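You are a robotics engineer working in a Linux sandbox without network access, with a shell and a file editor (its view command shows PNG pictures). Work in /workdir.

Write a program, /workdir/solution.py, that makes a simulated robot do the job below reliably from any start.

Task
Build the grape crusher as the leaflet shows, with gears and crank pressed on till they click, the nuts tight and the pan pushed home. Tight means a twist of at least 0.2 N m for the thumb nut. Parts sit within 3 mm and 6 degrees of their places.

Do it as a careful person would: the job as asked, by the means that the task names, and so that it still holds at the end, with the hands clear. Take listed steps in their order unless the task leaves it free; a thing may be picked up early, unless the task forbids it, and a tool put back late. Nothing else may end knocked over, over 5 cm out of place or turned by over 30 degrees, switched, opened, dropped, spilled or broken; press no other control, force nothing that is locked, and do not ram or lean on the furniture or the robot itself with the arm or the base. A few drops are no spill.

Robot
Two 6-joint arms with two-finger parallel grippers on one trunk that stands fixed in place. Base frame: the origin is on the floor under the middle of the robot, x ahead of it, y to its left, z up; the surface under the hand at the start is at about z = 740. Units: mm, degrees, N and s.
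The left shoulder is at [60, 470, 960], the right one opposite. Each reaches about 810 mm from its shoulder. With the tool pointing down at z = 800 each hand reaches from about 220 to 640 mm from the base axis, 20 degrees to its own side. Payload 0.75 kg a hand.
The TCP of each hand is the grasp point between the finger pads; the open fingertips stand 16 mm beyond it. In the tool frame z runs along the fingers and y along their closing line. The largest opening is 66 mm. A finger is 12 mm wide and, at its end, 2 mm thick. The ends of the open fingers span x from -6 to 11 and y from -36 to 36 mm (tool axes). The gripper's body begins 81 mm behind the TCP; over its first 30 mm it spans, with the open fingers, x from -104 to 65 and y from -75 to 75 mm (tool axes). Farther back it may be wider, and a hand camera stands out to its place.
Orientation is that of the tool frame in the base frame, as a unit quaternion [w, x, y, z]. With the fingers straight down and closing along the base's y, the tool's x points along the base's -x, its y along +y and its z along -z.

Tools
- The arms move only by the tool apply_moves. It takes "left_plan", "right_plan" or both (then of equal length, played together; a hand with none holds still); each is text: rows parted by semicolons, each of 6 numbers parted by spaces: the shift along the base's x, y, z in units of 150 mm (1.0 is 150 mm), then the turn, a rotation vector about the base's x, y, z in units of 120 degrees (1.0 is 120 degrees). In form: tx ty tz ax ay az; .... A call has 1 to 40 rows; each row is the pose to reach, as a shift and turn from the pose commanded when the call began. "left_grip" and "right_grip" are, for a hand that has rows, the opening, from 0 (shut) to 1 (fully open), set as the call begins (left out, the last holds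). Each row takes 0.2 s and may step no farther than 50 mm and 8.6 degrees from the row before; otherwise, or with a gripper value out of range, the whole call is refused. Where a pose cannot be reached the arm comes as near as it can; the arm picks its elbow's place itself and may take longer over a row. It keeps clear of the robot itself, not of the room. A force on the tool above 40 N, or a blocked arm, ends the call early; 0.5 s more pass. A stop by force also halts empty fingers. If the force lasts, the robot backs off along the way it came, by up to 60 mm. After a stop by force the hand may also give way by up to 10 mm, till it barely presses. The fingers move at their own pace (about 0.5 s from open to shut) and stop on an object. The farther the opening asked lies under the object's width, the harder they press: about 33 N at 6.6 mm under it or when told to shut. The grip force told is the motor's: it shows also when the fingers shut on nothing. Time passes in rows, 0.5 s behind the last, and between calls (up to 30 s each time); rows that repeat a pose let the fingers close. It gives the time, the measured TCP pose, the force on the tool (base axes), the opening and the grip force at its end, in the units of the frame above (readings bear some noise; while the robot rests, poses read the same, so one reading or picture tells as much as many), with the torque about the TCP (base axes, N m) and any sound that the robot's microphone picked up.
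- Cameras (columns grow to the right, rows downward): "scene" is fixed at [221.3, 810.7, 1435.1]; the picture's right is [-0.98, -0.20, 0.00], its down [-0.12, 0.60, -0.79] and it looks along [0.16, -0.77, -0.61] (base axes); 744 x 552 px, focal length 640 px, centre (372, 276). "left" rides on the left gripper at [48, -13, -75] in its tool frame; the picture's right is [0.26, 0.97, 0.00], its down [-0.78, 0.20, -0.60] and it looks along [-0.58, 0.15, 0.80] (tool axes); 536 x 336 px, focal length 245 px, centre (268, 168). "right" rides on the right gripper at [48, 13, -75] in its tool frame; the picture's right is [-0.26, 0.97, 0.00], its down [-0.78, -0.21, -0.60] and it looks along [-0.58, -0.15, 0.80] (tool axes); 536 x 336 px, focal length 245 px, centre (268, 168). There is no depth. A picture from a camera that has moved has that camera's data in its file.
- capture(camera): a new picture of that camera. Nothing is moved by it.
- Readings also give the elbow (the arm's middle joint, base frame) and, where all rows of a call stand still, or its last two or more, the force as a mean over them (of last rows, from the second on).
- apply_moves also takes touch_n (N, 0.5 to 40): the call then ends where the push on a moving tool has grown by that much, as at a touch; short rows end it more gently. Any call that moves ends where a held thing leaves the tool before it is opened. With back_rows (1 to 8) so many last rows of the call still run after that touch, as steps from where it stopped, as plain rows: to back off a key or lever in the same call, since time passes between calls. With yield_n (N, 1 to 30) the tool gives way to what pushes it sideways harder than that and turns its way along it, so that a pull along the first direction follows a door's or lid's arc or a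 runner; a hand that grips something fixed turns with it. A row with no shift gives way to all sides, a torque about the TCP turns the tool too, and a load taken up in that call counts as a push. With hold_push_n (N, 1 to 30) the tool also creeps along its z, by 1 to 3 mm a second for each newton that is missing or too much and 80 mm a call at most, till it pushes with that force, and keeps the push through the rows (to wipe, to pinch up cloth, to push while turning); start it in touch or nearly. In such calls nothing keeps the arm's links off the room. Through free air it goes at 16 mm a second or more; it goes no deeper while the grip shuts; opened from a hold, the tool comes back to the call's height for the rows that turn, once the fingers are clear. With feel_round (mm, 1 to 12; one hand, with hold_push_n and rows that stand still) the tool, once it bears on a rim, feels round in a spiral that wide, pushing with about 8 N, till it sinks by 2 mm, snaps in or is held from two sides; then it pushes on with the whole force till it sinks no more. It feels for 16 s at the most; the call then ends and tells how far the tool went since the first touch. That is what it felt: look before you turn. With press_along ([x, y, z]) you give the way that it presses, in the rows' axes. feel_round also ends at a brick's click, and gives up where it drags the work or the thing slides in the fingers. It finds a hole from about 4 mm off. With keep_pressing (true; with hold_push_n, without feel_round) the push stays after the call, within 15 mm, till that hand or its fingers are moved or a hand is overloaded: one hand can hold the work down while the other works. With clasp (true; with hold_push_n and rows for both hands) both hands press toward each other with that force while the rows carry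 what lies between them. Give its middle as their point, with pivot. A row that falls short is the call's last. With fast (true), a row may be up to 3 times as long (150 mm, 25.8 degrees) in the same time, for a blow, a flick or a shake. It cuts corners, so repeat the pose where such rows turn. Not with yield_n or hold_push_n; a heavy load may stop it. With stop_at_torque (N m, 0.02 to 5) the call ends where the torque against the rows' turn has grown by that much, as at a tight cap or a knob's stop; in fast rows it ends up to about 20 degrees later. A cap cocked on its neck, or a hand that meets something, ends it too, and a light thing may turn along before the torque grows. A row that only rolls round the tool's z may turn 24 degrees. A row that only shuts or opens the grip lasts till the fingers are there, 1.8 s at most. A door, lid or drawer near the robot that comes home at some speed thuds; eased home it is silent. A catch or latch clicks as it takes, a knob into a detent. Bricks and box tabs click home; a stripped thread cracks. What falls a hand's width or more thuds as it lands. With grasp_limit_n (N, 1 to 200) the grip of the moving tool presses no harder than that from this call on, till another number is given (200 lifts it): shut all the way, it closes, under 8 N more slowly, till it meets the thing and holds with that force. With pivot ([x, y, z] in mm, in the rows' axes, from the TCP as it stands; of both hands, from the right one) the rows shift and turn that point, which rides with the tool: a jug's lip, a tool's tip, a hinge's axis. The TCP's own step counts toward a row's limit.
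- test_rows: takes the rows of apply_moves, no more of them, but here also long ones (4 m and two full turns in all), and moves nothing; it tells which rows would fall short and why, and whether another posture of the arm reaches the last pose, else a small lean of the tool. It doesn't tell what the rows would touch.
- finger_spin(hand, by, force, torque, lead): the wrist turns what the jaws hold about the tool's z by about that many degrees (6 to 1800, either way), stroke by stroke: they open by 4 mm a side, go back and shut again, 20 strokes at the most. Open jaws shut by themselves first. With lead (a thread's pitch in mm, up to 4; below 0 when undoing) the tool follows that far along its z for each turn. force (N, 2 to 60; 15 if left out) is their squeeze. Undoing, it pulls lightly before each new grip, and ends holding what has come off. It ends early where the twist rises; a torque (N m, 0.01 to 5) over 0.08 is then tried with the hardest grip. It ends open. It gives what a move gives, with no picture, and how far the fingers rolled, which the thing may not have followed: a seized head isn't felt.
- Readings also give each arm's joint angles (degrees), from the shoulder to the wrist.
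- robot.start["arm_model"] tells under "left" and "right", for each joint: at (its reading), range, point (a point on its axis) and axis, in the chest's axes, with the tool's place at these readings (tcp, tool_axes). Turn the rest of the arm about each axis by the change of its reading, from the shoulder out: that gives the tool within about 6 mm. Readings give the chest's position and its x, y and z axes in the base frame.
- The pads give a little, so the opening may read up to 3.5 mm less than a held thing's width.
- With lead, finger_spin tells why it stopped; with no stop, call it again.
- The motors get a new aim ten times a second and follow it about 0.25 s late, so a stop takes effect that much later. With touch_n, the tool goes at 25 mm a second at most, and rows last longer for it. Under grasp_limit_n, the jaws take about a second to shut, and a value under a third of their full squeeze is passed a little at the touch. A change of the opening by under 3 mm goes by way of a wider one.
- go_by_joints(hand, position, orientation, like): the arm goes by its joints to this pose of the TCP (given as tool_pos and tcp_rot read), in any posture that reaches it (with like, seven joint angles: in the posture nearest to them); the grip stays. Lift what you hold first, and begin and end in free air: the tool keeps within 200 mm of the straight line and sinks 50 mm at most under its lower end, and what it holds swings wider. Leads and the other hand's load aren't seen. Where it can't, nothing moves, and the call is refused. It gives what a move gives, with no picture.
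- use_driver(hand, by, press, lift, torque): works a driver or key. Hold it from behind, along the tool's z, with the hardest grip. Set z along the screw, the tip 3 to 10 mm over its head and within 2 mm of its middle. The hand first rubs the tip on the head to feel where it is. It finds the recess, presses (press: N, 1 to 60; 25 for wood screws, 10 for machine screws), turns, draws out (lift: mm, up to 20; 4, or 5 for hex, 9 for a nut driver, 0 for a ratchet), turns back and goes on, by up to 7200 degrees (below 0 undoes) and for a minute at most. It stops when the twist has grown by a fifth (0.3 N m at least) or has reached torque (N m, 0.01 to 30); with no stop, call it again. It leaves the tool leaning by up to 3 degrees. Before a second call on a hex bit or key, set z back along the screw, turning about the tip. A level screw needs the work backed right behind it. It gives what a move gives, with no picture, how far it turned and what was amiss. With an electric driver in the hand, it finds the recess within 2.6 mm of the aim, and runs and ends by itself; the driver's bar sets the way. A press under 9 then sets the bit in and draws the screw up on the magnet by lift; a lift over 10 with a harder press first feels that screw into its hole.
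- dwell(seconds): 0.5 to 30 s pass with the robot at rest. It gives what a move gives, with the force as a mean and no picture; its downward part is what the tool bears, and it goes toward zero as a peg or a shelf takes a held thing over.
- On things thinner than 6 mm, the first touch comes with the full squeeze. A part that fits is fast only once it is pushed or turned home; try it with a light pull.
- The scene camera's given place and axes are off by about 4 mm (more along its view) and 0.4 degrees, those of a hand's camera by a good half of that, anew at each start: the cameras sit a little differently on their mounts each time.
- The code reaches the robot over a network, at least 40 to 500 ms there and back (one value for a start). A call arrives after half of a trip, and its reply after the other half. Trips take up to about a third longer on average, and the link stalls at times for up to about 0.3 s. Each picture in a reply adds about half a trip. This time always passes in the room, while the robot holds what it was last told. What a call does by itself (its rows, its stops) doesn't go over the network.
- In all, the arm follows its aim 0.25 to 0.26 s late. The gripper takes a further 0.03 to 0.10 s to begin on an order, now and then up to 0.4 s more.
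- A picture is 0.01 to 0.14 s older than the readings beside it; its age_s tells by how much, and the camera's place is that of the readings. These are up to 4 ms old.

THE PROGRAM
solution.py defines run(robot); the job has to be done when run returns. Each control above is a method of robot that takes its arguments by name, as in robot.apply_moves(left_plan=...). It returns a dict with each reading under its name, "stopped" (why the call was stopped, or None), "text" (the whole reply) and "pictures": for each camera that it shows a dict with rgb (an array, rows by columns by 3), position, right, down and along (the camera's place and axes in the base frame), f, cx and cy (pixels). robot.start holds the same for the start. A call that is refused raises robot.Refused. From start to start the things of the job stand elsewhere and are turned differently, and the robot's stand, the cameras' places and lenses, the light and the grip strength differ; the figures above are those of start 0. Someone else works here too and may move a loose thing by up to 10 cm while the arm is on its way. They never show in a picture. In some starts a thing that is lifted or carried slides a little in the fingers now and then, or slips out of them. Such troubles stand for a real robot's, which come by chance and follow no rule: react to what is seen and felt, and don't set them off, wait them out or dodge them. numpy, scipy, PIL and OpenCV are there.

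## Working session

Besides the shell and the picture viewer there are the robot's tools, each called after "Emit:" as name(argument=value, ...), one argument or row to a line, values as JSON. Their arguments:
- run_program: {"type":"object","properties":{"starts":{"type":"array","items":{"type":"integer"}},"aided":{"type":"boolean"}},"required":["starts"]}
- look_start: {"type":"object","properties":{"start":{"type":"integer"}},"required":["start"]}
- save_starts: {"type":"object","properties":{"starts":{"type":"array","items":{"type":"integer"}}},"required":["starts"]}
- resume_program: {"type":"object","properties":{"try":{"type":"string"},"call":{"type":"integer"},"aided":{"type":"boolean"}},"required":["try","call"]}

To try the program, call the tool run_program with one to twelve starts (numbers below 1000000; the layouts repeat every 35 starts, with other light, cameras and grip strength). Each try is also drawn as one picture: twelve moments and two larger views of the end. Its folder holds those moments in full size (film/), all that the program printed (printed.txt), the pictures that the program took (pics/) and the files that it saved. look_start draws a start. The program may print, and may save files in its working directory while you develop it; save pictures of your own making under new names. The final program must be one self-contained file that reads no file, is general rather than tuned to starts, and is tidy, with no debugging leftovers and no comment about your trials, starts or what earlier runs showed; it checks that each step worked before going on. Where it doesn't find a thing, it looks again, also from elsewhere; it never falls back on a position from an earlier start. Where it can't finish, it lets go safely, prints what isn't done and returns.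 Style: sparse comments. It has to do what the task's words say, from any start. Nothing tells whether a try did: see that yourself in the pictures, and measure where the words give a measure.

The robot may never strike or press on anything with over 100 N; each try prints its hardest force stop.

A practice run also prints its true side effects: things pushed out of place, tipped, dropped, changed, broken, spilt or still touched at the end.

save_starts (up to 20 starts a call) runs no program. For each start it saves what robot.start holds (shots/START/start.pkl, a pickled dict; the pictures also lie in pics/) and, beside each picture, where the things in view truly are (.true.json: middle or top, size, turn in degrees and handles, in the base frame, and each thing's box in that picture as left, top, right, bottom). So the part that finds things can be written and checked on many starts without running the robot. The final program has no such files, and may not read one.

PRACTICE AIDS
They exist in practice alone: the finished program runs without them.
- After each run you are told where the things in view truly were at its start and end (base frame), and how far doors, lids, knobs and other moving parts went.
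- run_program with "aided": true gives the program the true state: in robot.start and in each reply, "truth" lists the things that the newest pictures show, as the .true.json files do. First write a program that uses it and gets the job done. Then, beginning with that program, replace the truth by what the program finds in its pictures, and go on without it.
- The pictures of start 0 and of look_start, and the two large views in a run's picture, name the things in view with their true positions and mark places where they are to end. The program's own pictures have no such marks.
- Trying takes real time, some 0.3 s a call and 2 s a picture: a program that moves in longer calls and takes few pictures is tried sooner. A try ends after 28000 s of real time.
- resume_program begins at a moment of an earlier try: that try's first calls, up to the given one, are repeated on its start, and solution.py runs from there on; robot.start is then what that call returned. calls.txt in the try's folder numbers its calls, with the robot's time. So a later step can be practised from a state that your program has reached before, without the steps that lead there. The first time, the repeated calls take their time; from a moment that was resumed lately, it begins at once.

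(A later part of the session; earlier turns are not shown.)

```bash
cd /workdir; cat src/d_view.py src/e_calib.py
```

```text
# ---------------------------------------------------------------- pictures

class View:
    """A picture with its camera's pose (camera to base)."""

    def __init__(self, pic):
        self.rgb = np.asarray(pic['rgb'])
        self.f, self.c = pic['f'], np.array([pic['cx'] - 0.5, pic['cy'] - 0.5])
        U, _, Vt = np.linalg.svd(np.array([pic['right'], pic['down'], pic['along']], float).T)
        self.T = pose(U @ Vt, pic['position'])
        self.h, self.w = self.rgb.shape[:2]
        self.free = np.ones((self.h, self.w), bool)
        self.beside = self.free
        self.fingers = []
        self.img = cv2.GaussianBlur(self.rgb.astype(np.float32), (0, 0), 0.6)
        self.maps = {}

    @property
    def eye(self):
        return self.T[:3, 3]

    def pixel(self, Q):
        return Q[..., :2] / np.maximum(Q[..., 2:], 1.0) * self.f + self.c

    def project(self, P):
        return self.pixel(put(inv(self.T), P))

    def rays(self, uv):
        uv = (np.asarray(uv, float) - self.c) / self.f
        return np.concatenate([uv, np.ones_like(uv[..., :1])], -1) @ self.T[:3, :3].T

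    def on_plane(self, uv, z):
        d = self.rays(uv)
        return self.eye + d * ((z - self.eye[2]) / d[..., 2:])

    def clear(self, uv, mask=None):
        u, v = np.rint(uv[..., 0]).astype(int), np.rint(uv[..., 1]).astype(int)
        inside = (u >= 3) & (u < self.w - 3) & (v >= 3) & (v < self.h - 3)
        return inside & (self.free if mask is None else mask)[np.clip(v, 0, self.h - 1), np.clip(u, 0, self.w - 1)]

    def sample(self, uv, img=None):
        uv = uv.astype(np.float32)
        return cv2.remap(self.img if img is None else img, uv[..., 0], uv[..., 1], cv2.INTER_LINEAR, borderMode=cv2.BORDER_REPLICATE)

    def cover(self, things, grow=0):
        """The pixels that these (shape, pose) pairs cover."""
        mask = np.zeros((self.h, self.w), np.uint8)
        for shape, T in things:
            C = inv(self.T) @ T
            for S in shape.solids:
                Q = put(C, S)
                ahead = Q[:, 2] > 5
                if not ahead.any():
                    continue
                A, B = Q[ahead, None], Q[None, ~ahead]
                cut = A + (B - A) * (A[..., 2:] - 5) / (A[..., 2:] - B[..., 2:])
                uv = np.clip(self.pixel(np.vstack([Q[ahead], cut.reshape(-1, 3)])), -3e4, 3e4)
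                cv2.fillConvexPoly(mask, cv2.convexHull(np.rint(uv * 8).astype(np.int32)), 1, shift=3)
        return (cv2.dilate(mask, disc(grow)) if grow else mask) > 0

    def set_fingers(self, tool, width):
        self.fingers = [(FINGER, tool @ L) for L in jaws(width)]
        mask = self.cover(self.fingers).astype(np.uint8)
        self.free = cv2.dilate(mask, disc(3)) == 0
        self.beside = self.free | (cv2.erode(mask, disc(3)) > 0)

    def place(self, T):
        change = T @ inv(self.T)
        self.T, self.fingers = T, [(s, change @ F) for s, F in self.fingers]

    def edge_power(self):
        """How surely each pixel lies on an edge, and twice the direction across it."""
        gx, gy = (cv2.Sobel(self.img, cv2.CV_32F, k, 1 - k, scale=0.2) for k in (1, 0))
        xx, yy, xy = (gx * gx).sum(2), (gy * gy).sum(2), (gx * gy).sum(2)
        size = np.sqrt((xx + yy) / (self.img.mean(2) / 200 + 0.15))
        return size ** 2 / (size ** 2 + 16.0 ** 2) * (size > 0.75 * cv2.dilate(size, disc(1))) * self.beside, np.arctan2(2 * xy, xx - yy)

    def edge_maps(self, blur):
        """For eight directions, how much more edge there is near each pixel than is usual around it."""
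        if blur not in self.maps:
            power, way = self.edge_power()
            maps = []
            for k in range(8):
                e = (power * np.maximum(np.cos(way - k * np.pi / 4), 0) ** 3).astype(np.float32)
                e = cv2.GaussianBlur(cv2.dilate(e, disc(blur)), (0, 0), 0.4 + 0.4 * blur)
                maps.append(e - 0.6 * cv2.GaussianBlur(e, (0, 0), 3 + 3 * blur))
            self.maps[blur] = np.array(maps)
        return self.maps[blur]


def disc(r):
    return cv2.getStructuringElement(cv2.MORPH_ELLIPSE, (2 * r + 1, 2 * r + 1))


def jaws(width):
    return [at(0, width / 2, 0), pose(np.diag([1, -1, 1.0]), [0, -width / 2, 0])]


def find_edges(view, uv, normal, reach, mask=None):
    """Along each normal, the offsets in pixels and the strengths of the three strongest steps in colour."""
    s = np.arange(-reach - 1.5, reach + 1.6, 0.5)
    line = uv[:, None] + normal[:, None] * s[:, None]
    side = normal[:, None, ::-1] * [1, -1]
    strip = sum(view.sample(line + side * k) for k in (-1.2, 0, 1.2)) / 3
    step = np.linalg.norm(strip[:, 3:] - strip[:, :-3], axis=2)
    step /= np.sqrt((strip[:, 3:] + strip[:, :-3]).mean(2) / 200 + 0.15)
    a, b, c = step[:, :-2], step[:, 1:-1], step[:, 2:]
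    where = (s[2:-3] + 0.25) + 0.25 * (a - c) / np.minimum(a - 2 * b + c, -1e-6)
    peak = (b > a) & (b >= c) & view.clear(line[:, 2:-3], mask)
    power = np.where(peak, b * b / (b * b + 14.0 ** 2) * (0.7 + 0.3 * np.minimum(b / 60, 1)), 0)
    best = np.argsort(-power, axis=1)[:, :3]
    return np.clip(np.take_along_axis(where, best, 1), -99, 99), np.take_along_axis(power, best, 1)


def nearest_edge(error, power, sigma):
    """Each sample's likely edge offset, and how far to trust it."""
    like = power ** 2 * np.exp(-0.5 * (error / sigma) ** 2)
    total = like.sum(1)
    return (like * error).sum(1) / (total + 1e-12), total / (total + 0.08)


class Sight:
    """The edge samples of a shape that a view shows."""

    def __init__(self, view, shape, T, others=(), near=False):
        self.view, self.shape = view, shape
        self.mask = view.beside if near else view.free
        i, outline = shape.seen(put(inv(T), view.eye))
        Q = put(inv(view.T) @ T, shape.P[i])
        ok = (Q[:, 2] > 8) & view.clear(view.pixel(Q), self.mask)
        self.whole = max(shape.length[i].sum(), 1e-6)
        for other, U in list(others) + (view.fingers if near else []):
            to, centre = put(T, shape.mid) - view.eye, put(U, other.mid) - view.eye
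            miss = centre - to * np.clip(centre @ to / (to @ to), 0, 1)
            if ok.any() and norm(miss) < shape.radius + other.radius:
                ok[ok] = ~other.hides(put(inv(U), view.eye), put(inv(U) @ T, shape.P[i[ok]]), 0.5 if other is FINGER else -0.6)
        self.i, self.outline = i[ok], outline[ok]
        self.share = shape.length[self.i].sum() / self.whole

    def lines(self, T):
        """Each sample's place in the camera's frame, its pixel, its normal and its length in pixels."""
        C = inv(self.view.T) @ T
        Q = put(C, self.shape.P[self.i])
        uv = self.view.pixel(Q)
        along = (self.view.pixel(Q + 0.1 * self.shape.T[self.i] @ C[:3, :3].T) - uv) * 10
        return Q, uv, unit(along)[:, ::-1] * [1, -1], np.linalg.norm(along, axis=1) * self.shape.length[self.i]

    def terms(self, T, sigma):
        """Normal equations for a change of pose, the share of the edges that are found, and their length in pixels."""
        if len(self.i) < 4:
            return np.zeros((6, 6)), np.zeros(6), 0.0, 0.0
        view = self.view
        Q, uv, n, size = self.lines(T)
        error, trust = nearest_edge(*find_edges(view, uv, n, max(3, round(2.5 * sigma)), self.mask), sigma)
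        a = (np.c_[n, -(n * Q[:, :2]).sum(1) / Q[:, 2]] * view.f / Q[:, 2:]) @ view.T[:3, :3].T
        J = np.hstack([np.cross(self.shape.P[self.i] @ T[:3, :3].T, a) * math.pi / 180, a])
        size = np.minimum(size, 14) * np.where(self.outline, 1, 0.6)
        w = trust * size / (8 * sigma ** 2)
        return J.T @ (J * w[:, None]), J.T @ (w * error), trust @ size / size.sum(), size.sum()

    def scores(self, T, shifts, blur):
        """How well these edges lie on the picture's after each shift in pixels."""
        if len(self.i) < 8:
            return np.zeros(len(shifts))
        _, uv, n, size = self.lines(T)
        size = np.minimum(size, 14) * np.where(self.outline, 1, 0.6)
        pick = np.searchsorted(np.cumsum(size), (np.arange(100) + 0.5) / 100 * size.sum())
        k = np.rint(np.arctan2(n[pick, 1], n[pick, 0]) * 8 / np.pi).astype(int) % 8
        u, v = (np.clip(np.rint(uv[pick, j, None] + shifts[:, j]).astype(int), 0, end - 1) for j, end in enumerate((self.view.w, self.view.h)))
        return self.view.edge_maps(blur)[k[:, None], v, u].mean(0)


def lattice(*axes):
    return np.stack(np.meshgrid(*axes, indexing='ij'), -1).reshape(-1, len(axes)).astype(float)


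def rank(shape, views, guesses, shifts, blur, others=(), near=False):
    """The guesses, each moved by the shift that suits all views best, the likeliest first."""
    middle = put(guesses[0], shape.mid)
    cloud = middle + lattice(*[np.linspace(-1, 1, 5) * shape.radius] * 2, [0, shape.radius / 3])
    before = [[(o, U) for o, U in others if o.hides(put(inv(U), v.eye), put(inv(U), cloud), -0.6).any()] for v in views]
    pixels = [v.project(middle + shifts) - v.project(middle) for v in views]
    found = []
    for T in guesses:
        sights = [Sight(v, shape, T, o, near) for v, o in zip(views, before)]
        score = sum(s.scores(T, uv, blur) * s.share for s, uv in zip(sights, pixels)) / (sum(s.share for s in sights) + 0.1)
        found.append((score.max(), shifted(T, shifts[score.argmax()])))
    return [T for _, T in sorted(found, key=lambda f: -f[0])]


class Fit:
    """A shape's pose fitted to the edges in some views, from a guess with covariance doubt."""

    def __init__(self, shape, views, T, doubt, sigmas=(3, 2, 1.4, 1, 0.8, 0.8), others=(), near=False, prior=None, slack=spread(0.12, 0.3)):
        prior = T if prior is None else prior
        loose, own = np.linalg.inv(doubt), slack
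        offsets = np.zeros((len(views), 6))
        for n, sigma in enumerate(sigmas):
            if n % 3 == 0:
                sights = [Sight(v, shape, T, others, near) for v in views]
            terms = [s.terms(moved(T, d), sigma) for s, d in zip(sights, offsets)]
            soft = [np.linalg.inv(np.eye(6) + t[0] @ own) for t in terms]
            pulls = [t[1] + t[0] @ d for t, d in zip(terms, offsets)]
            self.info = sum(S @ t[0] for S, t in zip(soft, terms))
            pull = sum(S @ g for S, g in zip(soft, pulls))
            step = np.linalg.solve(self.info + loose, pull + loose @ gap(prior, T))
            offsets = np.array([own @ S @ (g - t[0] @ step) for S, g, t in zip(soft, pulls, terms)])
            self.pull = pull - self.info @ step
            T = moved(T, step)
        self.T, self.doubt = T, np.linalg.inv(self.info + loose)
        self.size = sum(t[3] for t in terms)
        self.support = sum(t[2] * t[3] for t in terms) / max(self.size, 1e-6)
        self.share = max(s.share for s in sights)
        self.sights = sights
        d = gap(T, prior)
        self.strain = d @ loose @ d


# ---------------------------------------------------------------- where the hands and cameras truly are

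def nominal_mount(h):
    s = SIDE[h]
    along = unit([-0.577, -0.1527 * s, 0.8024])
    right = unit(np.cross(along, Z))
    return pose(np.array([right, np.cross(along, right), along]).T, [47.75, 12.7 * s, -75.3])


class Calibration:
    """Joint offsets, sag, bases and camera mounts, and the fixtures' places, fitted to all that was seen."""

    ARM = np.r_[1.5, 1.5, 1.5, 3, 3, 3, 0.7, 0.7, 0.7, 0.7, 0.1, 0.1, 0.1, 2.5, 2.5, 2.5, 0.2, 0.2, 0.2, 1.5, 1.5, 2.5]
    AT = {'left': 0, 'right': 22, 'frame': 44, 'roller board': 47, 'hopper board': 50}

    def __init__(self):
        self.cov = np.diag(np.r_[self.ARM, self.ARM, 30, 30, 4, np.tile([2.5, 2.5, 0.8], 2)] ** 2)
        self.x = np.zeros(len(self.cov))
        self.base = {h: nominal_mount(h) for h in SIDE}
        self.seen, self.prior = [], (self.x, self.cov)

    def loosen(self, name, shift, turn):
        """Allows for a fixture having been moved since it was last seen."""
        k = self.AT[name] + np.arange(3)
        self.cov = self.cov.copy()
        self.cov[k, k] += np.square([shift, shift, turn])
        self.seen, self.prior = [], (self.x, self.cov)

    def offsets(self, h, q, x):
        a = x[self.AT[h]:]
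        return a[:6] + np.r_[0, a[6:10], 0] * leverage(h, q)

    def stand(self, h, x):
        d = x[self.AT[h] + 10:self.AT[h] + 16]
        return shifted(about(shoulder(h), rmat(d[:3])), d[3:])

    def tool(self, h, q, x=None):
        x = self.x if x is None else x
        return self.stand(h, x) @ fk(h, q + self.offsets(h, q, x))

    def roughly(self, h, T):
        return ik(h, inv(self.stand(h, self.x)) @ T) - self.x[self.AT[h]:self.AT[h] + 6]

    def joints(self, h, T):
        """The readings at which the tool truly is at T."""
        q = ik(h, inv(self.stand(h, self.x)) @ T)
        if not np.isfinite(q).all():
            raise Trouble('a pose is out of reach')
        return q - self.offsets(h, q - self.offsets(h, q, self.x), self.x)

    def mount(self, h, x=None):
        d = (self.x if x is None else x)[self.AT[h] + 16:self.AT[h] + 22]
        return self.base[h] @ pose(rmat(d[:3]), d[3:])

    def camera(self, h, q, x=None):
        return self.tool(h, q, x) @ self.mount(h, x)

    def fixture(self, name, x=None):
        d = (self.x if x is None else x)[self.AT[name]:]
        return moved(self.base[name], np.array([0, 0, d[2], d[0], d[1], 0]))

    def relative(self, camera, q, name, x):
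        if name == 'fingers':
            return inv(self.mount(camera, x))
        return inv(self.camera(camera, q, x)) @ self.fixture(name, x)

    def slopes(self, camera, q, name, eye):
        """How the pose at which a camera at eye would find a thing changes with each unknown."""
        T = eye @ self.relative(camera, q, name, self.x)
        J = np.zeros((6, len(self.x)))
        k = self.AT[camera]
        columns = list(range(k, k + 22))
        for j in columns[16:] if name == 'fingers' else columns + [self.AT[name] + i for i in range(3)]:
            x = self.x.copy()
            x[j] += 0.01
            J[:, j] = gap(eye @ self.relative(camera, q, name, x), T) / 0.01
        return T, J

    def expect(self, view, name):
        T, J = self.slopes(view.hand, view.q, name, view.T)
        return T, J @ self.cov @ J.T + spread(0.12, 0.3)

    def add(self, view, name, fit):
        """Takes in a fit of a fixture or the fingers. Each is linearised where it is added, and again by solve."""
        self.seen.append([view.hand, view.q, name, view.T, fit.T, fit.info, fit.pull, None])
        self.solve(1 if len(self.seen) > 12 else len(self.seen))

    def solve(self, latest):
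        for _ in range(2):
            H = np.linalg.inv(self.prior[1])
            g = H @ self.prior[0]
            for n, item in enumerate(self.seen):
                camera, q, name, eye, found, info, pull, _ = item
                if n >= len(self.seen) - latest:
                    T, J = self.slopes(camera, q, name, eye)
                    item[-1] = J.T @ info @ J, J.T @ (pull + info @ (gap(found, T) + J @ self.x))
                H, g = H + item[-1][0], g + item[-1][1]
            self.cov = np.linalg.inv(H)
            self.x = self.cov @ g


def locate(view, shape, T, doubt, others=(), slack=spread(0.12, 0.3)):
    """Fits a shape whose place in the picture may be off by many pixels."""
    to = put(T, shape.mid) - view.eye
    lever = np.hstack([np.cross(np.eye(3), put(T, shape.mid) - T[:3, 3]).T * math.pi / 180, np.eye(3)])
    across = view.T[:3, :2].T @ lever
    wide = math.sqrt(np.linalg.eigvalsh(across @ doubt @ across.T)[-1]) * view.f / norm(to)
    roll = math.sqrt(unit(to) @ doubt[:3, :3] @ unit(to))
    if wide < 1.6 and roll < 0.8:
        return Fit(shape, [view], T, doubt, others=others, slack=slack)
    n = int(min(wide + 2, 25))
    sight, guesses, shifts = Sight(view, shape, T, others), [], lattice(*[np.arange(-n, n + 1) * 3] * 2)
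    for a in np.arange(-round(roll), round(roll) + 1) * 2.5:
        U = about(view.eye, rot(unit(to), a)) @ T
        score = sight.scores(U, shifts, 3)
        ray = view.rays(view.project(put(T, shape.mid)) + shifts[score.argmax()])
        guesses.append((score.max(), about(view.eye, onto(to, ray)) @ U))
    guesses.sort(key=lambda g: -g[0])
    fits = [Fit(shape, [view], U, doubt, (6, 5, 4, 3, 2.4, 2, 1.4, 1, 0.8), others, prior=T, slack=slack) for _, U in guesses[:3]]
    return max(fits, key=lambda f: f.support - 0.004 * f.strain)


def fit_fingers(view, cal, width):
    """Finds the camera's mount from the outlines of the open fingers."""
    T, doubt = cal.expect(view, 'fingers')
    pair = Shape([put(L, FINGER.solids[0]) for L in jaws(width)], 2)
    x, y, z = pair.P.T
    ridge = np.abs(y) - width / 2 > 0.3 * (16 - z)
    pair.keep((z > -30) & (x > 0) & ridge | (z > -50) & (x < 0) & ~ridge | (z > 15))
    fit = Fit(pair, [view], T, doubt, (10, 8, 6, 5, 4, 3, 2, 1.4, 1, 0.8, 0.8, 0.8), slack=spread(0.15, [0.2, 0.2, 0.9], view.T[:3, :3]))
    if fit.support > 0.45:
        cal.add(view, 'fingers', fit)
    return fit
```

```bash
cd /workdir; cat src/f_arm.py src/g_room.py
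```

```text
# ---------------------------------------------------------------- moving an arm

class Link:
    """The robot's controls and its latest readings."""

    def __init__(self, robot):
        self.robot, self.last, self.arms, self.clicks = robot, robot.start, {}, 0

    def call(self, name, **options):
        reply = getattr(self.robot, name)(**options)
        self.clicks += sum('click' in line for line in reply['text'].splitlines() if line.startswith('heard'))
        if 'left_tool_pos' in reply:
            self.last = reply
            for arm in self.arms.values():
                arm.read()
        return reply


class Arm:
    """One arm. Each joint rests within a band of friction round its command; the bands are learnt as it moves."""

    def __init__(self, link, h, cal):
        self.link, self.h, self.cal = link, h, cal
        self.held, self.inside, self.adrift = None, None, False
        self.read()
        self.aim, self.opening = self.q.copy(), 66.0
        self.lags = np.c_[np.zeros(6), [0, 1.8, 0.9, 0.2, 0.3, 0], np.ones(6)]
        self.vague = np.tile(np.diag([0.15, 0.4, 0.15]) ** 2, (6, 1, 1))
        self.dice = np.random.default_rng(0)

    def read(self):
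        r, h = self.link.last, self.h
        w, x, y, z = r[h + '_tcp_rot']
        T = pose(Rotation.from_quat([x, y, z, w]).as_matrix(), r[h + '_tool_pos'])
        q = np.delete(np.array(r[h + '_joint angles'], float), 2)
        weight = np.repeat([1 / 0.04, 1 / 0.12], 3)
        J = jacobian(h, q) * weight[:, None]
        self.q = q + np.linalg.solve(J.T @ J + np.eye(6) / 0.08 ** 2, J.T @ (gap(T, fk(h, q)) * weight))
        self.force, self.torque = np.array(r[h + '_force']), np.array(r[h + '_wrist_torque'])
        self.width = r[h + '_gripper_width']

    @property
    def T(self):
        return self.cal.tool(self.h, self.q)

    def joints(self, T):
        return self.cal.joints(self.h, T)

    def terms(self, q, way):
        lever = leverage(self.h, q)
        band = [0.35, 0.1, 0.15, 0.13, 0.13, 0.2] + np.abs(lever) * [0, 1, 0.4, 0, 0, 0]
        return np.c_[np.ones(6), lever, -band * way]

    def band(self, q):
        """The middle and the half width of the band, as reading minus command."""
        parts = self.terms(q, -1) * self.lags
        return parts[:, 0] + parts[:, 1], np.maximum(parts[:, 2], 0.02)

    def unsure(self, by):
        self.vague[:, 0, 0] += np.square(by)

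    def set_posture(self, q):
        """Goes to these joint commands, whatever the wrist's posture is now."""
        T = fk(self.h, q)
        x, y, z, w = Rotation.from_matrix(T[:3, :3]).as_quat().tolist()
        self.link.call('go_by_joints', hand=self.h, position=T[:3, 3].tolist(), orientation=[w, x, y, z], like=np.insert(q, 2, 0).tolist())
        self.aim, self.adrift = q.copy(), False

    def send(self, aims, grip=None, free=True, **options):
        """Plays joint commands as rows; returns why it stopped early, or None."""
        before = self.q
        if grip is not None:
            options[self.h + '_grip'], self.opening = float(np.clip(grip / 66, 0, 1)), grip
        rest = list(aims)
        while rest:
            start = fk(self.h, self.aim)
            rows = np.array(list(itertools.takewhile(lambda d: norm(d[:3]) < 160, (gap(fk(self.h, q), start) for q in rest[:40]))))
            options[self.h + '_plan'] = '; '.join(' '.join('%.6f' % v for v in np.r_[d[3:] / 150, d[:3] / 120]) for d in rows)
            reply = self.link.call('apply_moves', **options)
            self.aim, rest = rest[len(rows) - 1].copy(), rest[len(rows):]
            self.unsure(0.04 + 0.001 * min(norm(rows[-1, 3:]), 100) + (norm(rows[-1, :3]) > 1e-4) * np.array([0.05, 0.08, 0.15, 0.2, 0.2, 0.2]))
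            if reply['stopped']:
                self.aim = self.q.copy()
                self.unsure(0.8)
                return reply['stopped']
            if 'out of reach' in reply['text']:
                self.set_posture(self.q)
                return 'out of reach'
        if free:
            self.learn(before, aims)
        return None

    def learn(self, before, aims):
        """Corrects the bands by where the joints came to rest."""
        middle, half = self.band(self.q)
        q, way, last = before, np.zeros(6), aims[-1]
        for aim in aims:
            new = np.clip(q, aim + middle - half, aim + middle + half)
            dragged = np.abs(new - q) > 0.01
            q, way, last = new, np.where(dragged, np.sign(new - q), way), np.where(dragged, aim, last)
        went = self.q - before
        moving = np.abs(went) > 0.11
        way = np.where((way == 0) & moving, np.sign(went), way)
        for j, f in enumerate(self.terms(self.q, way)):
            surprise = self.q[j] - last[j] - f @ self.lags[j]
            if way[j] and (moving[j] or surprise * way[j] < 0):
                gain = self.vague[j] @ f / (f @ self.vague[j] @ f + 0.1 ** 2)
                self.lags[j] += gain * surprise
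                self.vague[j] -= np.outer(gain, f @ self.vague[j])

    def rows(self, marks, step):
        """Cuts a path through joint commands into rows of at most step mm."""
        out, last = [], self.aim
        for q in marks:
            size = np.abs(q - last).max()
            probe = [fk(self.h, last + (q - last) * t) for t in np.linspace(0, 1, 2 + int(size / 15))]
            gaps = np.array([gap(a, b) for a, b in zip(probe[1:], probe)]) * (len(probe) - 1)
            turn, shift = np.linalg.norm(gaps.reshape(-1, 2, 3), axis=2).max(0)
            n = max(1, math.ceil(max(shift / step, turn / 8, size / 14)))
            out += [last + (q - last) * (i + 1) / n for i in range(n)]
            last = q
        return out

    def follow(self, path, step=45.0, force=0 * Z, **options):
        """Moves the joints through the path, each command leading its joint across the band and by a force to push with."""
        last, marks = self.q, []
        for n, q in enumerate(path):
            way, size = np.clip((q - last) / 0.05, -1, 1), np.abs(q - last).max()
            shares = ([0.4 / size] if n == 0 and size > 1 else []) + [1 - d / size for d in (2.5, 0.6) if n == len(path) - 1 and size > 2 * d]
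            for share in shares + [1]:
                via = last + (q - last) * share
                middle, half = self.band(via)
                marks.append(via - middle + half * way + self.lead(via, force))
            last = q
        return self.send(self.rows(marks, step), **options)

    def line(self, T, pace=10.0, start=None):
        """The joints along the straight way to T."""
        start = self.T if start is None else start
        d = gap(T, start)
        n = max(1, math.ceil(max(norm(d[3:]) / pace, norm(d[:3]) / (pace / 2))))
        path = [self.joints(moved(start, d * i / n)) for i in range(n + 1)]
        if np.abs(np.diff(path, axis=0)).max() > 60:
            raise Trouble('the wrist would have to flip')
        return path[1:]

    def shift(self, to, point=(0, 0, 0), along=Z, pace=3.0, start=None, **options):
        """Brings a point of the tool straight to a place by rows without a turn, which the arm follows best.

        Each row is the one that misses least over draws of the bands; a miss along one way counts less."""
        q = self.q if start is None else start
        first = self.cal.tool(self.h, q)
        origin, command, aim, aims = put(first, point), fk(self.h, self.aim), self.aim, []
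        draws = self.lags + np.einsum('jab,njb->nja', np.linalg.cholesky(self.vague), self.dice.normal(size=(16, 6, 3)))
        low, high = ((self.terms(q, way) * draws).sum(2) for way in (1, -1))
        low, high, Q = np.minimum(low, q - aim + 0.03), np.maximum(high, q - aim - 0.03), np.tile(q, (16, 1))
        W = np.diag([0.3] * 3 + [1.0] * 3)
        W[3:, 3:] -= 0.65 * np.outer(along, along)
        n = max(1, math.ceil(norm(to - origin) / pace))
        for i in range(n):
            T, J, K = self.cal.tool(self.h, q), jacobian(self.h, q), np.linalg.inv(jacobian(self.h, aim))[:, 3:]
            J[3:] += np.cross(J[:3].T, T[:3, :3] @ point).T * math.pi / 180
            need = np.r_[gap(first, T)[:3], origin + (to - origin) * (i + 1) / n - put(T, point)]
            best = need[3:]
            for size in (9, 4, 1.5, 0.6, 0.2):
                U = best + self.dice.normal(size=(300, 3)) * size * (np.arange(300) > 0)[:, None]
                A = (aim + U @ K.T)[:, None]
                miss = ((np.clip(Q, A + low, A + high) - q) @ J.T - need) @ W
                best = U[((miss ** 2).sum(2).mean(1) + 0.0005 * ((U - need[3:]) ** 2).sum(1)).argmin()]
            m = max(1, math.ceil(norm(best) / (pace + 2)))
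            aims += [ik(self.h, shifted(command, best * (k + 1) / m)) for k in range(m)]
            command, aim = shifted(command, best), aims[-1]
            if not np.isfinite(aim).all():
                raise Trouble('a pose is out of reach')
            Q = np.clip(Q, aim + low, aim + high)
            q = Q.mean(0)
        self.meant = q
        return self.send(aims, **options)

    def settle(self, T, point, within, along, tries, askew=1.3):
        """Corrects in small steps till a point of the tool is where the pose T has it, less exactly along one way."""
        for n in range(tries):
            miss, turned = put(T, point) - put(self.T, point), n == 0 and norm(gap(T, self.T)[:3]) > askew
            if norm(miss - 0.7 * along * (miss @ along)) < within and not turned:
                return
            if self.follow([self.joints(T)]) if turned else self.shift(put(T, point), point, along):
                return

    def slide(self, goal, point, way, pace=4.0, within=0.7):
        """Moves a point of the tool along a way till it is at a goal or is held up; returns how much of the way is left."""
        left, stalls = (goal - put(self.T, point)) @ way, 0
        while left > within and stalls < 2:
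            step, before = np.clip(left, 1.5, pace), left
            if self.shift(goal - way * (left - step), point, way, free=False):
                stalls = 2
            left = (goal - put(self.T, point)) @ way
            stalls = stalls + 1 if before - left < 0.3 * step else 0
        return left

    def lead(self, q, force, point=TIP):
        """How far the commands must be ahead of the joints for a point of the tool to push with a force."""
        T, axes, points = chain(self.h, q)
        return np.cross(axes, put(T, point) - points) @ force / 1000 / STIFFNESS

    def push(self, force, point, way, rest=3, **options):
        """Leans with a force on what a point of the tool touches, ready to follow it along a way."""
        middle, half = self.band(self.q)
        rate = np.linalg.solve(jacobian(self.h, self.q), np.r_[0, 0, 0, way])
        aim = self.q - middle + half * np.clip(rate / 0.02, -1, 1) + self.lead(self.q, force, point)
        return self.send(self.rows([aim], 10) + [aim] * rest, free=False, **options)

    def relax(self):
        return self.send(self.rows([self.q - self.band(self.q)[0]], 20), free=False)

    def grip(self, width, rows=1, **options):
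        return self.send([self.aim] * rows, grip=width, free=False, **options)


# ---------------------------------------------------------------- the work place

def hand_shapes(h):
    blade = FINGER.solids[0].copy()
    blade[:4] = [(x, y, 16) for x in (9.5, -4) for y in (0, 2)]
    body = [box(-18, 18, -75, 75, -98, -73), box(-24, 24, -26, 26, -130, -98), box(-36, 36, -36, 36, -235, -125),
            prism([(-104, -88), (-62, -100), (-20, -115), (-20, -140), (-108, -122)], 1, -23, 23),
            put(nominal_mount(h), box(-9, 9, -9, 9, -19, -1))]
    return Shape([blade] + FINGER.solids[1:], 3), Shape(body, 7)


HANDS = {h: hand_shapes(h) for h in SIDE}
TRUNK = Shape([box(-300, 175, -610, 610, 740, 840)] + [cyl(2, shoulder(h) * [1, 1, 0], r, 840, z, 12) for h in SIDE for r, z in ((115, 860), (88, 1030))], 60)
WALL = -645.0
PARKED = np.array([-12, -42, 130, 0, 85, 0.0])
ON_BOARDS = {'short roller': ('roller board', at(0, 0, 36)), 'long roller': ('roller board', at(0, -70, 36)),
             'yellow gear': ('roller board', at(42.5, -136.1, 55.3)), 'red gear': ('roller board', at(42.5, -200.1, 55.3)),
             'crank': ('hopper board', at(12.6, 0, 80.5))}


class Thing:
    """Something on the table; its pose is kept relative to a fixture if it has an anchor."""

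    def __init__(self, cal, kind, shape, local, anchor=None, state='fixed'):
        self.cal, self.kind, self.shape, self.local, self.anchor, self.state = cal, kind, shape, local, anchor, state
        self.way, self.sure = 25 * Z, False

    @property
    def T(self):
        return self.cal.fixture(self.anchor) @ self.local if self.anchor else self.local

    def put_at(self, T, anchor=None):
        self.anchor, self.local = anchor, inv(self.cal.fixture(anchor)) @ T if anchor else T


def leaning(azimuth, tilt, roll):
    """The tool's axes when it points down, tilted toward an azimuth."""
    return rot(rot(Z, azimuth) @ -Y, tilt) @ rot(Z, azimuth + roll) @ DOWN


class Bench:
    """What stands where, and how the hands get about and look."""

    def __init__(self, robot):
        self.link, self.cal, self.things, self.wall = Link(robot), Calibration(), [], -600.0
        self.lost_at = np.array([450, 0, TABLE])
        self.arms = self.link.arms = {h: Arm(self.link, h, self.cal) for h in SIDE}

    def add(self, kind, shape, local, anchor=None, state='fixed'):
        self.things.append(Thing(self.cal, kind, shape, local, anchor, state))
        return self.things[-1]

    def around(self, *skip):
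        return [(t.shape, t.T) for t in self.things if t.state != 'held' and t not in skip]

    def ground(self, P):
        """The height of the table or the board under each point."""
        z = np.full(np.shape(P)[:-1], TABLE)
        for t in self.things:
            if t.kind.endswith('board'):
                Q = put(inv(t.T), P)[..., :2]
                z[((Q > t.shape.low[:2]) & (Q < t.shape.high[:2])).all(-1)] = TABLE + 10.5
        return z

    def gap_to(self, shape, T, others, enough):
        low = put(T, shape.V).min(0)
        enough = min(enough, low[2] - TABLE, low[1] - self.wall)
        for other, U in others + [(TRUNK, np.eye(4))] * bool(low[0] < 200):
            enough = apart(shape, T, other, U, enough)
        return enough

    def room(self, h, T, width, others, enough=8.0):
        """The free space round a hand; its body needs more of it than its fingers."""
        finger, body = HANDS[h]
        enough = self.gap_to(body, T, others, enough + 4) - 4
        for L in jaws(width):
            enough = self.gap_to(finger, T @ L, others, enough)
        return enough

    def travel(self, arm, goal, opening=None):
        """Goes to a pose or to joint angles by a way that is clear of everything known."""
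        for other in self.arms.values():
            if other is not arm and np.abs(other.q - PARKED).max() > 8:
                self.route(other, PARKED)
        self.route(arm, arm.joints(goal) if goal.ndim == 2 else goal, opening)

    def route(self, arm, goal, opening=None, also=()):
        def room(q):
            T = self.cal.tool(arm.h, q)
            free = self.room(arm.h, T, max(arm.width, opening or 0), others, 16) if chain(arm.h, q)[2][2, 1] > self.wall + 50 else -99
            return T[:3, 3], self.gap_to(arm.held.shape, T @ arm.hold, others, free) if arm.held else free

        def lifts(q):
            T, found = self.cal.tool(arm.h, q), [[]]
            home, back = unit((shoulder(arm.h) - T[:3, 3]) * [1, 1, 0]), -T[:3, 2]
            for d in (60 * back, 50 * Z, 60 * Z + 50 * back, 120 * Z, 130 * Z + 50 * back, 210 * Z + 40 * back, 30 * Z - 45 * X, 90 * Z - 50 * X, 100 * Z + 60 * home):
                via = self.cal.roughly(arm.h, shifted(T, d))
                if np.isfinite(strain(via)) and np.abs(via - q).max() < 70:
                    found.append([via])
            return found

        def clear(a, b, wanted, slope):
            key = id(a), id(b), wanted
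            if key not in known:
                n = 2 + int(np.abs(b - a).max() / 2.5)
                rooms = (room(a + (b - a) * (k + 1) / n) for k in sorted(range(n), key=lambda k: (k + 1) % 4))
                known[key] = all(free >= min(wanted, *(r - 1.5 + slope * norm(p - end) for end, r in ends)) for p, free in rooms)
            return known[key]

        if arm.adrift:
            arm.set_posture(arm.q)
        others, known = self.around() + list(also), {}
        ends, high = [room(arm.q), room(goal)], np.array([(arm.q[0] + goal[0]) / 2, -25, 95, 0, 80, (arm.q[5] + goal[5]) / 2])
        routes = [[arm.q] + a + middle + b + [goal] for a, b, middle in itertools.product(lifts(arm.q), lifts(goal), ([], [high]))]
        routes.sort(key=lambda r: np.abs(np.diff(r, axis=0) * [1, 1, 1, 0.5, 0.5, 0.3]).max(1).sum() + 3 * len(r))
        for wanted, slope, step in ((15, 0.2, 30 if arm.held else 45), (12, 0.06, 20), (7, 0.02, 15)):
            for marks in routes:
                legs = list(zip(marks, marks[1:]))
                if all(clear(a, b, wanted, slope) for a, b in legs[-1:] + legs[:-1]):
                    stop = arm.follow(marks[1:], step, grip=opening)
                    if stop:
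                        raise Trouble('the %s arm was stopped on its way: %s' % (arm.h, stop))
                    return
        raise Trouble('the %s arm finds no free way' % arm.h)

    # ------------------------------------------------------------ looking

    def view_of(self, arm, picture):
        view = View(picture)
        view.hand, view.q, view.T = arm.h, arm.q.copy(), self.cal.camera(arm.h, arm.q)
        view.set_fingers(arm.T, arm.width)
        return view

    def snap(self, arm, calibrate=True):
        view = self.view_of(arm, self.link.call('capture', camera=arm.h)['pictures'][arm.h])
        if calibrate and not arm.held:
            self.calibrate(view)
        return view

    def refresh(self, *views):
        for view in views:
            view.place(self.cal.camera(view.hand, view.q))

    def calibrate(self, view, names=tuple(FIXTURES)):
        """Fits the fixtures that a view shows, and learns from them."""
        taken = False
        for thing in self.things:
            if thing.kind in names:
                self.refresh(view)
                T, doubt = self.cal.expect(view, thing.kind)
                others = self.around(thing)
                sight = Sight(view, thing.shape, T, others)
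                if len(sight.i) > 40 and sight.lines(T)[3].sum() > 250:
                    fit = locate(view, thing.shape, T, doubt, others, spread(0.12, 0.3) if thing.kind == 'frame' else spread(0.4, 1.5))
                    if fit.support > 0.6 and fit.strain < 30:
                        self.cal.add(view, thing.kind, fit)
                        taken = True
        self.refresh(view)
        return taken

    def viewpoints(self, h, point, distance):
        """Tool poses that show a point over the fingertips, with their joints and what they cost."""
        x, y, _ = point - shoulder(h)
        outward = math.degrees(math.atan2(y, x))
        R = [leaning(outward + a, tilt, roll) for tilt in (0, 18, 34, 50) for a in ((-70, -35, 0, 35, 70) if tilt else (0,))
             for roll in range(-135, 181, 45)]
        spot = self.cal.mount(h)[:3, 3] + unit([-0.29, -0.06 * SIDE[h], 1]) * distance
        T = np.array([pose(r, point - r @ spot) for r in R])
        q = self.cal.roughly(h, T)
        return T, q, strain(q) + np.abs((q - self.arms[h].q) * [1, 1, 1, 0.6, 0.6, 0.5]).max(1) / 90

    def look_at(self, point, distance, arms=None, unlike=(), skip=(), slope=55, size=12):
        """Takes a picture of a point, from another side than the views that it shall be unlike."""
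        others, options = self.around(*skip), []
        rim = point + np.array([[0, 0, 0], [1, 0, 0], [-1, 0, 0], [0, 1, 0], [0, -1, 0]]) * size
        for arm in arms or self.arms.values():
            for T, q, cost in zip(*self.viewpoints(arm.h, point, distance)):
                if np.isfinite(cost):
                    eye = put(T, self.cal.mount(arm.h)[:3, 3])
                    cost += ((angle(point - eye, -Z) - 90 + slope) / 25) ** 2
                    cost += sum(3 * max(1 - angle(point - eye, point - v.eye) / 40, 0) for v in unlike)
                    options.append((cost, arm, T, eye))
        best = None
        for cost, arm, T, eye in sorted(options, key=lambda o: o[0]):
            if best and cost > best[0]:
                break
            if self.room(arm.h, T, 66, self.around(), 20) > 14:
                cost += 4 * np.any([shape.hides(put(inv(U), eye), put(inv(U), rim)) for shape, U in others] or [[False]], 0).mean()
                if not best or cost < best[0]:
                    best = cost, arm, T
        if not best:
            raise Trouble('no hand can look at a place')
        _, arm, T = best
        self.travel(arm, T, None if arm.held else 66)
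        return self.snap(arm)
```

```bash
cd /workdir; cat src/h_find.py src/i_loose.py
```

```text
# ---------------------------------------------------------------- finding things

CELLS = np.array([(x, y, TABLE + 12) for x in range(260, 780, 25) for y in range(-660, 530, 25) if math.hypot(x - 60, abs(y) - 470) < 750])
GRID = np.stack(np.mgrid[240:860:3, -700:620:3], -1).astype(float)


def footprints(votes, half, yaws, rim, count):
    """The scores and poses of the rectangles on the grid that hold the most votes against a rim round them."""
    n = int((norm(half) + rim) / 3) + 1
    scores = []
    for yaw in yaws:
        out = (np.abs(np.stack(np.mgrid[-n:n + 1, -n:n + 1] * 3.0, -1) @ rot(Z, yaw)[:2, :2]) - half).max(2)
        inside, outside = out < 0, (out > rim / 3) & (out < rim)
        scores.append(cv2.filter2D(votes, -1, inside / inside.sum() - outside / max(outside.sum(), 1), borderType=cv2.BORDER_CONSTANT))
    best, yaw, found = np.max(scores, 0), np.argmax(scores, 0), []
    for _ in range(count):
        k = np.unravel_index(best.argmax(), best.shape)
        found.append((best[k], pose(rot(Z, yaws[yaw[k]]), [*GRID[k], TABLE])))
        best[(np.abs((GRID - GRID[k]) @ found[-1][1][:2, :2]) < half + 7).all(2)] = -9
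    return found


class Finder(Bench):
    """Finds the fixtures and the loose parts."""

    def begin(self):
        for h, arm in self.arms.items():
            fit_fingers(self.view_of(arm, self.link.last['pictures'][h]), self.cal, arm.width)
        for arm in self.arms.values():
            arm.set_posture(arm.q)
        self.views, self.wood = [], {}
        self.find_frame()
        self.find_leaflet()
        self.survey(self.views)
        self.find_boards()

    def find_frame(self):
        for h, y in (('left', -20), ('right', -80), ('left', 150), ('right', -250)):
            view = self.look_at(np.array([480, y, TABLE + 50]), 380, [self.arms[h]], slope=35)
            r, g, b = np.moveaxis(view.img, 2, 0)
            pixels = np.stack(np.meshgrid(np.arange(view.w), np.arange(view.h)), -1)
            green = (g > 1.15 * r + 3) & (g > 1.1 * b + 3) & view.free & (view.on_plane(pixels, TABLE + 50)[..., 0] < 700)
            n, labels, stats, middles = cv2.connectedComponentsWithStats(cv2.morphologyEx(green.astype(np.uint8), cv2.MORPH_CLOSE, disc(2)))
            if n < 2 or stats[1:, 4].max() < 2500:
                continue
            middle = view.on_plane(middles[1 + stats[1:, 4].argmax()], TABLE + 50)
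            T = at(middle[0], middle[1], TABLE)
            for _ in range(4):
                T = shifted(T, middle - view.on_plane(pixels[view.cover([(FRAME, T)]) & view.free].mean(0), TABLE + 50))
            self.cal.base['frame'] = T
            self.frame = self.add('frame', FRAME, np.eye(4), 'frame')
            if self.calibrate(view):
                break
            self.things.remove(self.frame)
        else:
            raise Trouble('the frame is not found')
        self.wall = self.frame.T[1, 3] + WALL
        self.leaflet = self.add('leaflet', LEAFLET, at(170, 0, 0), 'frame')
        self.views.append(view)
        for arm in sorted(self.arms.values(), key=lambda a: a.h != h):
            views = [view] if arm.h == h else []
            while len(views) < 3:
                views.append(self.look_at(put(self.frame.T, [0, 0, 80]), 360 - 55 * len(views), [arm], views, [self.frame]))
                self.views.append(views[-1])

    def survey(self, views):
        """Takes pictures till the whole table has been in sight."""
        need = np.ones(len(CELLS))
        for view in views:
            need[self.shown(view)] *= 0.3
        for arm in sorted(self.arms.values(), key=lambda a: -np.abs(a.q - PARKED).max()):
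            mine = CELLS[:, 1] * SIDE[arm.h] < self.frame.T[1, 3] * SIDE[arm.h] + 40
            points = CELLS[mine][arm.dice.permutation(mine.sum())[:30]]
            T, q = (np.concatenate(a) for a in zip(*(self.viewpoints(arm.h, p, 330)[:2] for p in points)))
            keep = np.isfinite(strain(q)) & (T[:, 2, 3] > TABLE + 190)
            T, q = T[keep], q[keep]
            model = [v for v in self.views if v.hand == arm.h][0]
            eyes = T @ self.cal.mount(arm.h)
            sees = np.array([self.shown(model, E, False) for E in eyes])
            for _ in range(9):
                effort = 1.5 + strain(q) + np.abs((q - arm.q) * [1, 1, 1, 0.6, 0.6, 0.5]).max(1) / 60
                top = [k for k in np.argsort(-(sees @ (need * mine)) / effort)[:30] if self.room(arm.h, T[k], 66, self.around(), 30) > 25]
                for k in top:
                    sees[k] = self.shown(model, eyes[k])
                k = max(top, key=lambda k: sees[k] @ (need * mine) / effort[k], default=None)
                if k is None or sees[k] @ (need * mine) < 6:
                    break
                self.travel(arm, T[k], None if arm.held else 66)
                views.append(self.snap(arm))
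                need[self.shown(views[-1])] *= 0.1
                sees[k] = False
        return views

    def shown(self, view, eye=None, hiding=True):
        """Which cells of the table a view shows well, or would show from another place."""
        eye = view.T if eye is None else eye
        Q = put(inv(eye), CELLS)
        far = np.linalg.norm(Q, axis=1)
        ok = view.clear(view.pixel(Q * [1.06, 1.1, 1])) & view.clear(view.pixel(Q)) & (Q[:, 2] > 50) & (Q[:, 2] < 390) & (eye[2, 3] - TABLE > 0.5 * far)
        for shape, T in self.around() if hiding else ():
            ok[ok] = ~shape.hides(put(inv(T), eye[:3, 3]), put(inv(T), CELLS[ok] + Z * 6))
        return ok

    def mosaic(self, views, z, hidden, paint):
        """The table from above at a height, from what paint makes of each view; it fades to zero where it was not seen."""
        total, colour = np.zeros(GRID.shape[:2]), 0
        for view in views:
            Q = put(inv(view.T), np.dstack([GRID, z + 0 * total]))
            uv, far = view.pixel(Q), np.linalg.norm(Q, axis=2)
            weight = view.clear(uv, view.free & ~view.cover(hidden, 2)) * (Q[..., 2] > 50) * ((view.eye[2] - TABLE) / far) ** 3 * (300 / far) ** 2
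            colour += view.sample(uv, paint(view).astype(np.float32)) * weight
            total += weight
        return colour / (total + 0.02)

    def tints(self, view):
        """Lightness, blueness and purpleness against the table's wood."""
        if view.hand not in self.wood:
            seen = np.vstack([v.sample(v.project(CELLS[None, self.shown(v)]))[0] for v in self.views if v.hand == view.hand and self.shown(v).any()])
            r, g, b = seen.T
            seen = seen[(r > 1.2 * b) & (r > 1.08 * g) & (2.2 * b > g)]
            self.wood[view.hand] = np.median(seen[seen[:, 1] > np.percentile(seen[:, 1], 55)], 0)
        if 'tints' not in view.maps:
            r, g, b = np.moveaxis(np.log((view.img + 6) / (self.wood[view.hand] + 6)), 2, 0)
            view.maps['tints'] = g, b - r, r + b - 2 * g
        return view.maps['tints']

    def find_leaflet(self):
        others, T, doubt = self.around(self.leaflet), self.frame.T @ at(198, 0, 0), spread([0.3, 0.3, 3], [20, 30, 2])
        views = sorted(self.views, key=lambda v: -Sight(v, LEAFLET, T, others).share)[:3]
        guesses = [locate(v, LEAFLET, T @ pose(rot(Z, a)), doubt, others).T for v in views for a in (-5, 0, 5)]
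        fit = max((Fit(LEAFLET, views, U, doubt, (5, 4, 3, 2, 1.4, 1), others) for U in guesses), key=lambda f: f.support)
        if fit.support > 0.6:
            self.leaflet.put_at(fit.T, 'frame')

    def find_boards(self):
        def brown(view):
            _, blue, purple = self.tints(view)
            return np.clip((purple - 0.13) / 0.07, -1, 1) * (blue < 0.22) * (purple > -0.25)

        votes = self.mosaic(self.views, TABLE + 10, self.around(), brown)
        for name, side in (('roller board', -1), ('hopper board', 1)):
            shape = FIXTURES[name]
            mine = (GRID[..., 1] - self.frame.T[1, 3]) * side > 0
            score, T = footprints(votes * mine, (shape.high - shape.mid)[:2], range(-16, 17), 0, 1)[0]
            if score < 0.3:
                raise Trouble('the %s is not found' % name)
            self.cal.base[name] = T @ at(*-shape.mid[:2], 0)
            self.add(name, shape, np.eye(4), name)
        for kind, (board, local) in ON_BOARDS.items():
            thing = self.add(kind, SHAPES[kind], local, board, 'loose')
            thing.way = 28 * Z if kind.endswith('roller') else 2 * Z - 26 * thing.T[:3, 0]
        for view in sorted(self.views, key=lambda v: -v.eye[2]):
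            self.calibrate(view, ('roller board', 'hopper board'))
        self.refresh(*self.views)


# ---------------------------------------------------------------- the loose parts

COUNT = {'hopper': 1, 'pan': 1, 'bar': 2, 'nut': 4, 'block': 4}
ALIKE = [('hopper',), ('pan',), ('bar',), ('nut', 'block')]
NEAR = {'hopper': 270, 'pan': 240, 'bar': 225, 'nut': 150, 'block': 150}
SIDES_UP = {'hopper': [(Z, 180)], 'pan': [(Z, 360)], 'bar': [(Z, 180), (-Z, 180), (X, 360)],
            'block': [(Z, 180), (-Z, 180), (X, 360), (Y, 360)], 'nut': [(Z, 1), (-Z, 1), (X, 360), (unit([-5, 0, 6.4]), 360)]}
OUTLINE = {'hopper': 1000, 'pan': 650, 'bar': 820, 'block': 190, 'nut': 140}
FOOT = {'hopper': ((57, 90), 30), 'pan': ((50, 45), 30), 'bar': ((7, 88), 14), 'nut': ((11, 11), 18), 'block': ((11, 11), 18)}


def ramp(v, a, b):
    return np.clip((v - a) / (b - a), 0, 1)


def likeness(kind, light, blue, purple):
    """How much a colour is like that of a kind of part."""
    if kind == 'nut':
        return ramp(purple, -0.1, -0.35)
    if kind == 'block':
        return ramp(blue, 0.1, 0.3) * ramp(light, -0.9, -0.5)
    if kind == 'bar':
        return ramp(blue, 0.05, 0.25) * ramp(light, -0.3, -0.7)
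    return ramp(blue, 0.08, 0.25)


class Seeker(Finder):
    """Finds the loose parts and how they lie."""

    def laid(self, shape, R, place):
        """The pose of a shape let down on what is under a place."""
        T = pose(R, np.r_[place[:2], 0] - R @ shape.mid)
        P = put(T, shape.dots)
        return shifted(T, Z * (self.ground(P) - P[:, 2]).max())

    def merit(self, kind, fit):
        """How well a fit's edges and colours agree with its views."""
        inside, outside = [[0]], [[0]]
        for sight in fit.sights:
            view = sight.view
            if len(sight.i) > 8:
                mask = view.cover([(sight.shape, fit.T)]).astype(np.uint8)
                like = likeness(kind, *self.tints(view))
                inside.append(like[(mask > 0) & view.free])
                outside.append(like[(cv2.dilate(mask, disc(5)) > cv2.dilate(mask, disc(1))) & view.free])
        usual = sum(OUTLINE[kind] * s.view.f / norm(s.view.eye - fit.T[:3, 3]) * s.share for s in fit.sights) + 20
        fit.colour = np.concatenate(inside).mean() - np.concatenate(outside).mean()
        P = put(fit.T, SHAPES[kind].dots)
        afloat = abs((P[:, 2] - self.ground(P)).min())
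        return (fit.support - 0.4) * math.sqrt(fit.size / usual) + 0.3 * fit.colour - 0.015 * np.clip(afloat - 2, 0, 8)

    def lying(self, kind, views, place, others, reach=9, yaws=None, keep=6, thorough=True):
        """Fits a part that lies near a place; yaws is a footprint's heading, if that is known."""
        shape, guesses = SHAPES[kind], []
        for up, period in SIDES_UP[kind]:
            headings = np.arange(0, period, 15 if shape.radius < 30 else 6)
            if yaws is not None:
                headings = [yaws + a + b for a in range(0, period, 180) for b in (-3, 0, 3)]
            guesses += [self.laid(shape, rot(Z, a) @ onto(up, Z), place) for a in headings]
        fit = self.best(kind, views, guesses, reach, others, keep)
        level = np.ptp(self.ground(fit.T[:3, 3] + ring(2, 0, shape.radius + 4))) == 0
        if thorough and shape.radius < 30 and fit.support > 0.4 and (fit.support < 0.7 or not level):
            n = 110 if kind == 'block' else 220
            z, a = 1 - (2 * np.arange(n) + 1) / n, np.arange(n) * 2.39996
            ups = np.c_[np.sqrt(1 - z * z) * np.cos(a), np.sqrt(1 - z * z) * np.sin(a), z]
            turns = [onto(Z, up) @ rot(Z, a) for up in ups for a in range(0, 180 if kind == 'block' else 1, 20)]
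            other = self.best(kind, views, [self.laid(shape, R, fit.T[:3, 3]) for R in turns], 7.5, others, 16)
            fit = other if other.merit > fit.merit + 0.02 else fit
        return fit

    def best(self, kind, views, guesses, reach, others, keep):
        shape = SHAPES[kind]
        scale = np.mean([v.f / norm(v.eye - guesses[0][:3, 3]) for v in views])
        blur = 3 if shape.radius > 30 else 2 if scale > 1.2 else 1
        steps = np.arange(-reach, reach + 0.1, reach / math.ceil(reach * scale / blur / 1.3))
        guesses = rank(shape, views, guesses, lattice(steps, steps, [-6, -3, 0, 3]), blur, others)[:keep]
        sigmas = (5, 4, 3, 2.4, 2, 1.4, 1, 0.8, 0.8) if blur == 3 else (2.4, 2, 1.4, 1.4, 1, 1, 0.8, 0.8, 0.8)
        fits = [Fit(shape, views, T, spread([5, 2, 5] if kind == 'bar' else 10, 4, T[:3, :3]), sigmas, others) for T in guesses]
        for fit in fits:
            fit.kind, fit.merit = kind, self.merit(kind, fit)
        return max(fits, key=lambda f: f.merit)

    def spot(self, kinds, views, count):
        """The likeliest parts of some kinds in some views, among what no known thing explains."""
        def paint(view):
            like = np.max([likeness(k, *self.tints(view)) for k in kinds], 0)
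            return like if len(kinds) == 1 else 0.6 * like + 0.5 * cv2.GaussianBlur(view.edge_power()[0], (0, 0), 1.5)

        def cloth(view):
            _, blue, purple = self.tints(view)
            return (blue > 0.6) | (purple < -0.25)

        kind, others, z = kinds[0], self.around(), self.ground(np.dstack([GRID, GRID[..., 0]])) + 10
        hidden = [(t.shape, t.T) for t in self.things if t.state != 'held' and not t.kind.endswith('board')]
        votes = self.mosaic(views, z, hidden, paint) * (GRID[..., 0] > self.frame.T[0, 3] - 250) * (GRID[..., 1] > self.wall)
        if len(kinds) > 1:
            patches = cv2.morphologyEx((self.mosaic(views, z, hidden, cloth) > 0.35).astype(np.uint8), cv2.MORPH_CLOSE, disc(7))
            votes *= 1 - 0.8 * cv2.dilate(cv2.erode(patches, disc(8)), disc(18))
        half, rim = FOOT[kind]
        yaws, fits = {'bar': range(0, 180, 3), 'nut': [0]}.get(kind, range(0, 180, 10)), []
        for score, T in footprints(votes, np.array(half), yaws, rim, count):
            T = self.laid(SHAPES[kind], T[:3, :3], T[:3, 3])
            clear = {v: Sight(v, SHAPES[kind], T, others).share * (v.eye[2] - TABLE) / norm(v.eye - T[:3, 3]) ** 2 for v in views}
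            good = [v for v in sorted(views, key=lambda v: -clear[v])[:3] if clear[v] > 0.4 * max(clear.values())]
            if score > 0.12 and good:
                reach, yaw = {'bar': 24, 'pan': 30, 'hopper': 24}.get(kind, 7), rvec(T[:3, :3])[2] if kind == 'bar' else None
                fit = max((self.lying(k, good, put(T, SHAPES[kind].mid), others, reach, yaw, 4, False) for k in kinds), key=lambda f: f.merit)
                fits.append((fit.merit + 0.4 * score, fit))
        return [fit for _, fit in sorted(fits, key=lambda f: -f[0])]

    def inspect(self, kinds, T, thing=None):
        """Takes two close looks at a place and fits the part that lies there, if one does."""
        shape, views = SHAPES[kinds[0]], []
        middle = put(T, shape.mid)
        for _ in range(2):
            views.append(self.look_at(middle, NEAR[kinds[0]], None, views, [thing], 60, min(shape.radius, 45)))
        self.refresh(*views)
        reach = {'bar': 36, 'pan': 24, 'hopper': 20}.get(kinds[0], 12)
        fit = max((self.lying(k, views, middle, self.around(thing), reach) for k in kinds), key=lambda f: f.merit)
        if fit.merit < 0.5 and fit.support > 0.5:
            views.append(self.look_at(put(fit.T, shape.mid), NEAR[kinds[0]], None, views, [thing], 45, min(shape.radius, 45)))
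            fit = max((self.lying(k, views, put(fit.T, shape.mid), self.around(thing), reach) for k in kinds), key=lambda f: f.merit)
        return fit if fit.merit > (0.3 if fit.kind == 'bar' else 0.42) and fit.support > 0.55 else None

    def missing(self, kinds):
        return [k for k in kinds for _ in range(COUNT[k] - sum(t.kind == k for t in self.things))]

    def gather(self, views):
        """Adds the missing parts that these views show; a doubtful one gets a closer look."""
        def known(fit):
            return any(t.kind in COUNT and norm(t.T[:3, 3] - fit.T[:3, 3]) < 16 for t in self.things if t.state != 'held')

        for kinds in ALIKE:
            for fit in self.spot(kinds, views, 2 * len(self.missing(kinds)) + 4) if self.missing(kinds) else ():
                if self.missing(kinds) and fit.merit > 0.1 and not known(fit):
                    if fit.merit < 0.5 or fit.kind not in self.missing(kinds):
                        fit = self.inspect(kinds, fit.T)
                    if fit and fit.kind in self.missing(kinds) and not known(fit):
                        self.add(fit.kind, SHAPES[fit.kind], fit.T, None, 'loose')

    def recover(self, place):
        """Looks for missing parts round a place, then all over the table."""
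        place, views = np.r_[place[:2], TABLE + 10], []
        for attempt in range(5):
            if not self.missing(COUNT):
                return
            if attempt < 3:
                views.append(self.look_at(place, 330, None, views, (), 68, 70))
            self.gather(views if attempt < 3 else self.survey([]))
        if self.missing(COUNT):
            raise Trouble('not found: ' + ', '.join(self.missing(COUNT)))

    def take_stock(self):
        self.begin()
        self.gather(self.views)
        for _ in range(2):
            if self.missing(COUNT):
                self.gather(self.survey([]))
```

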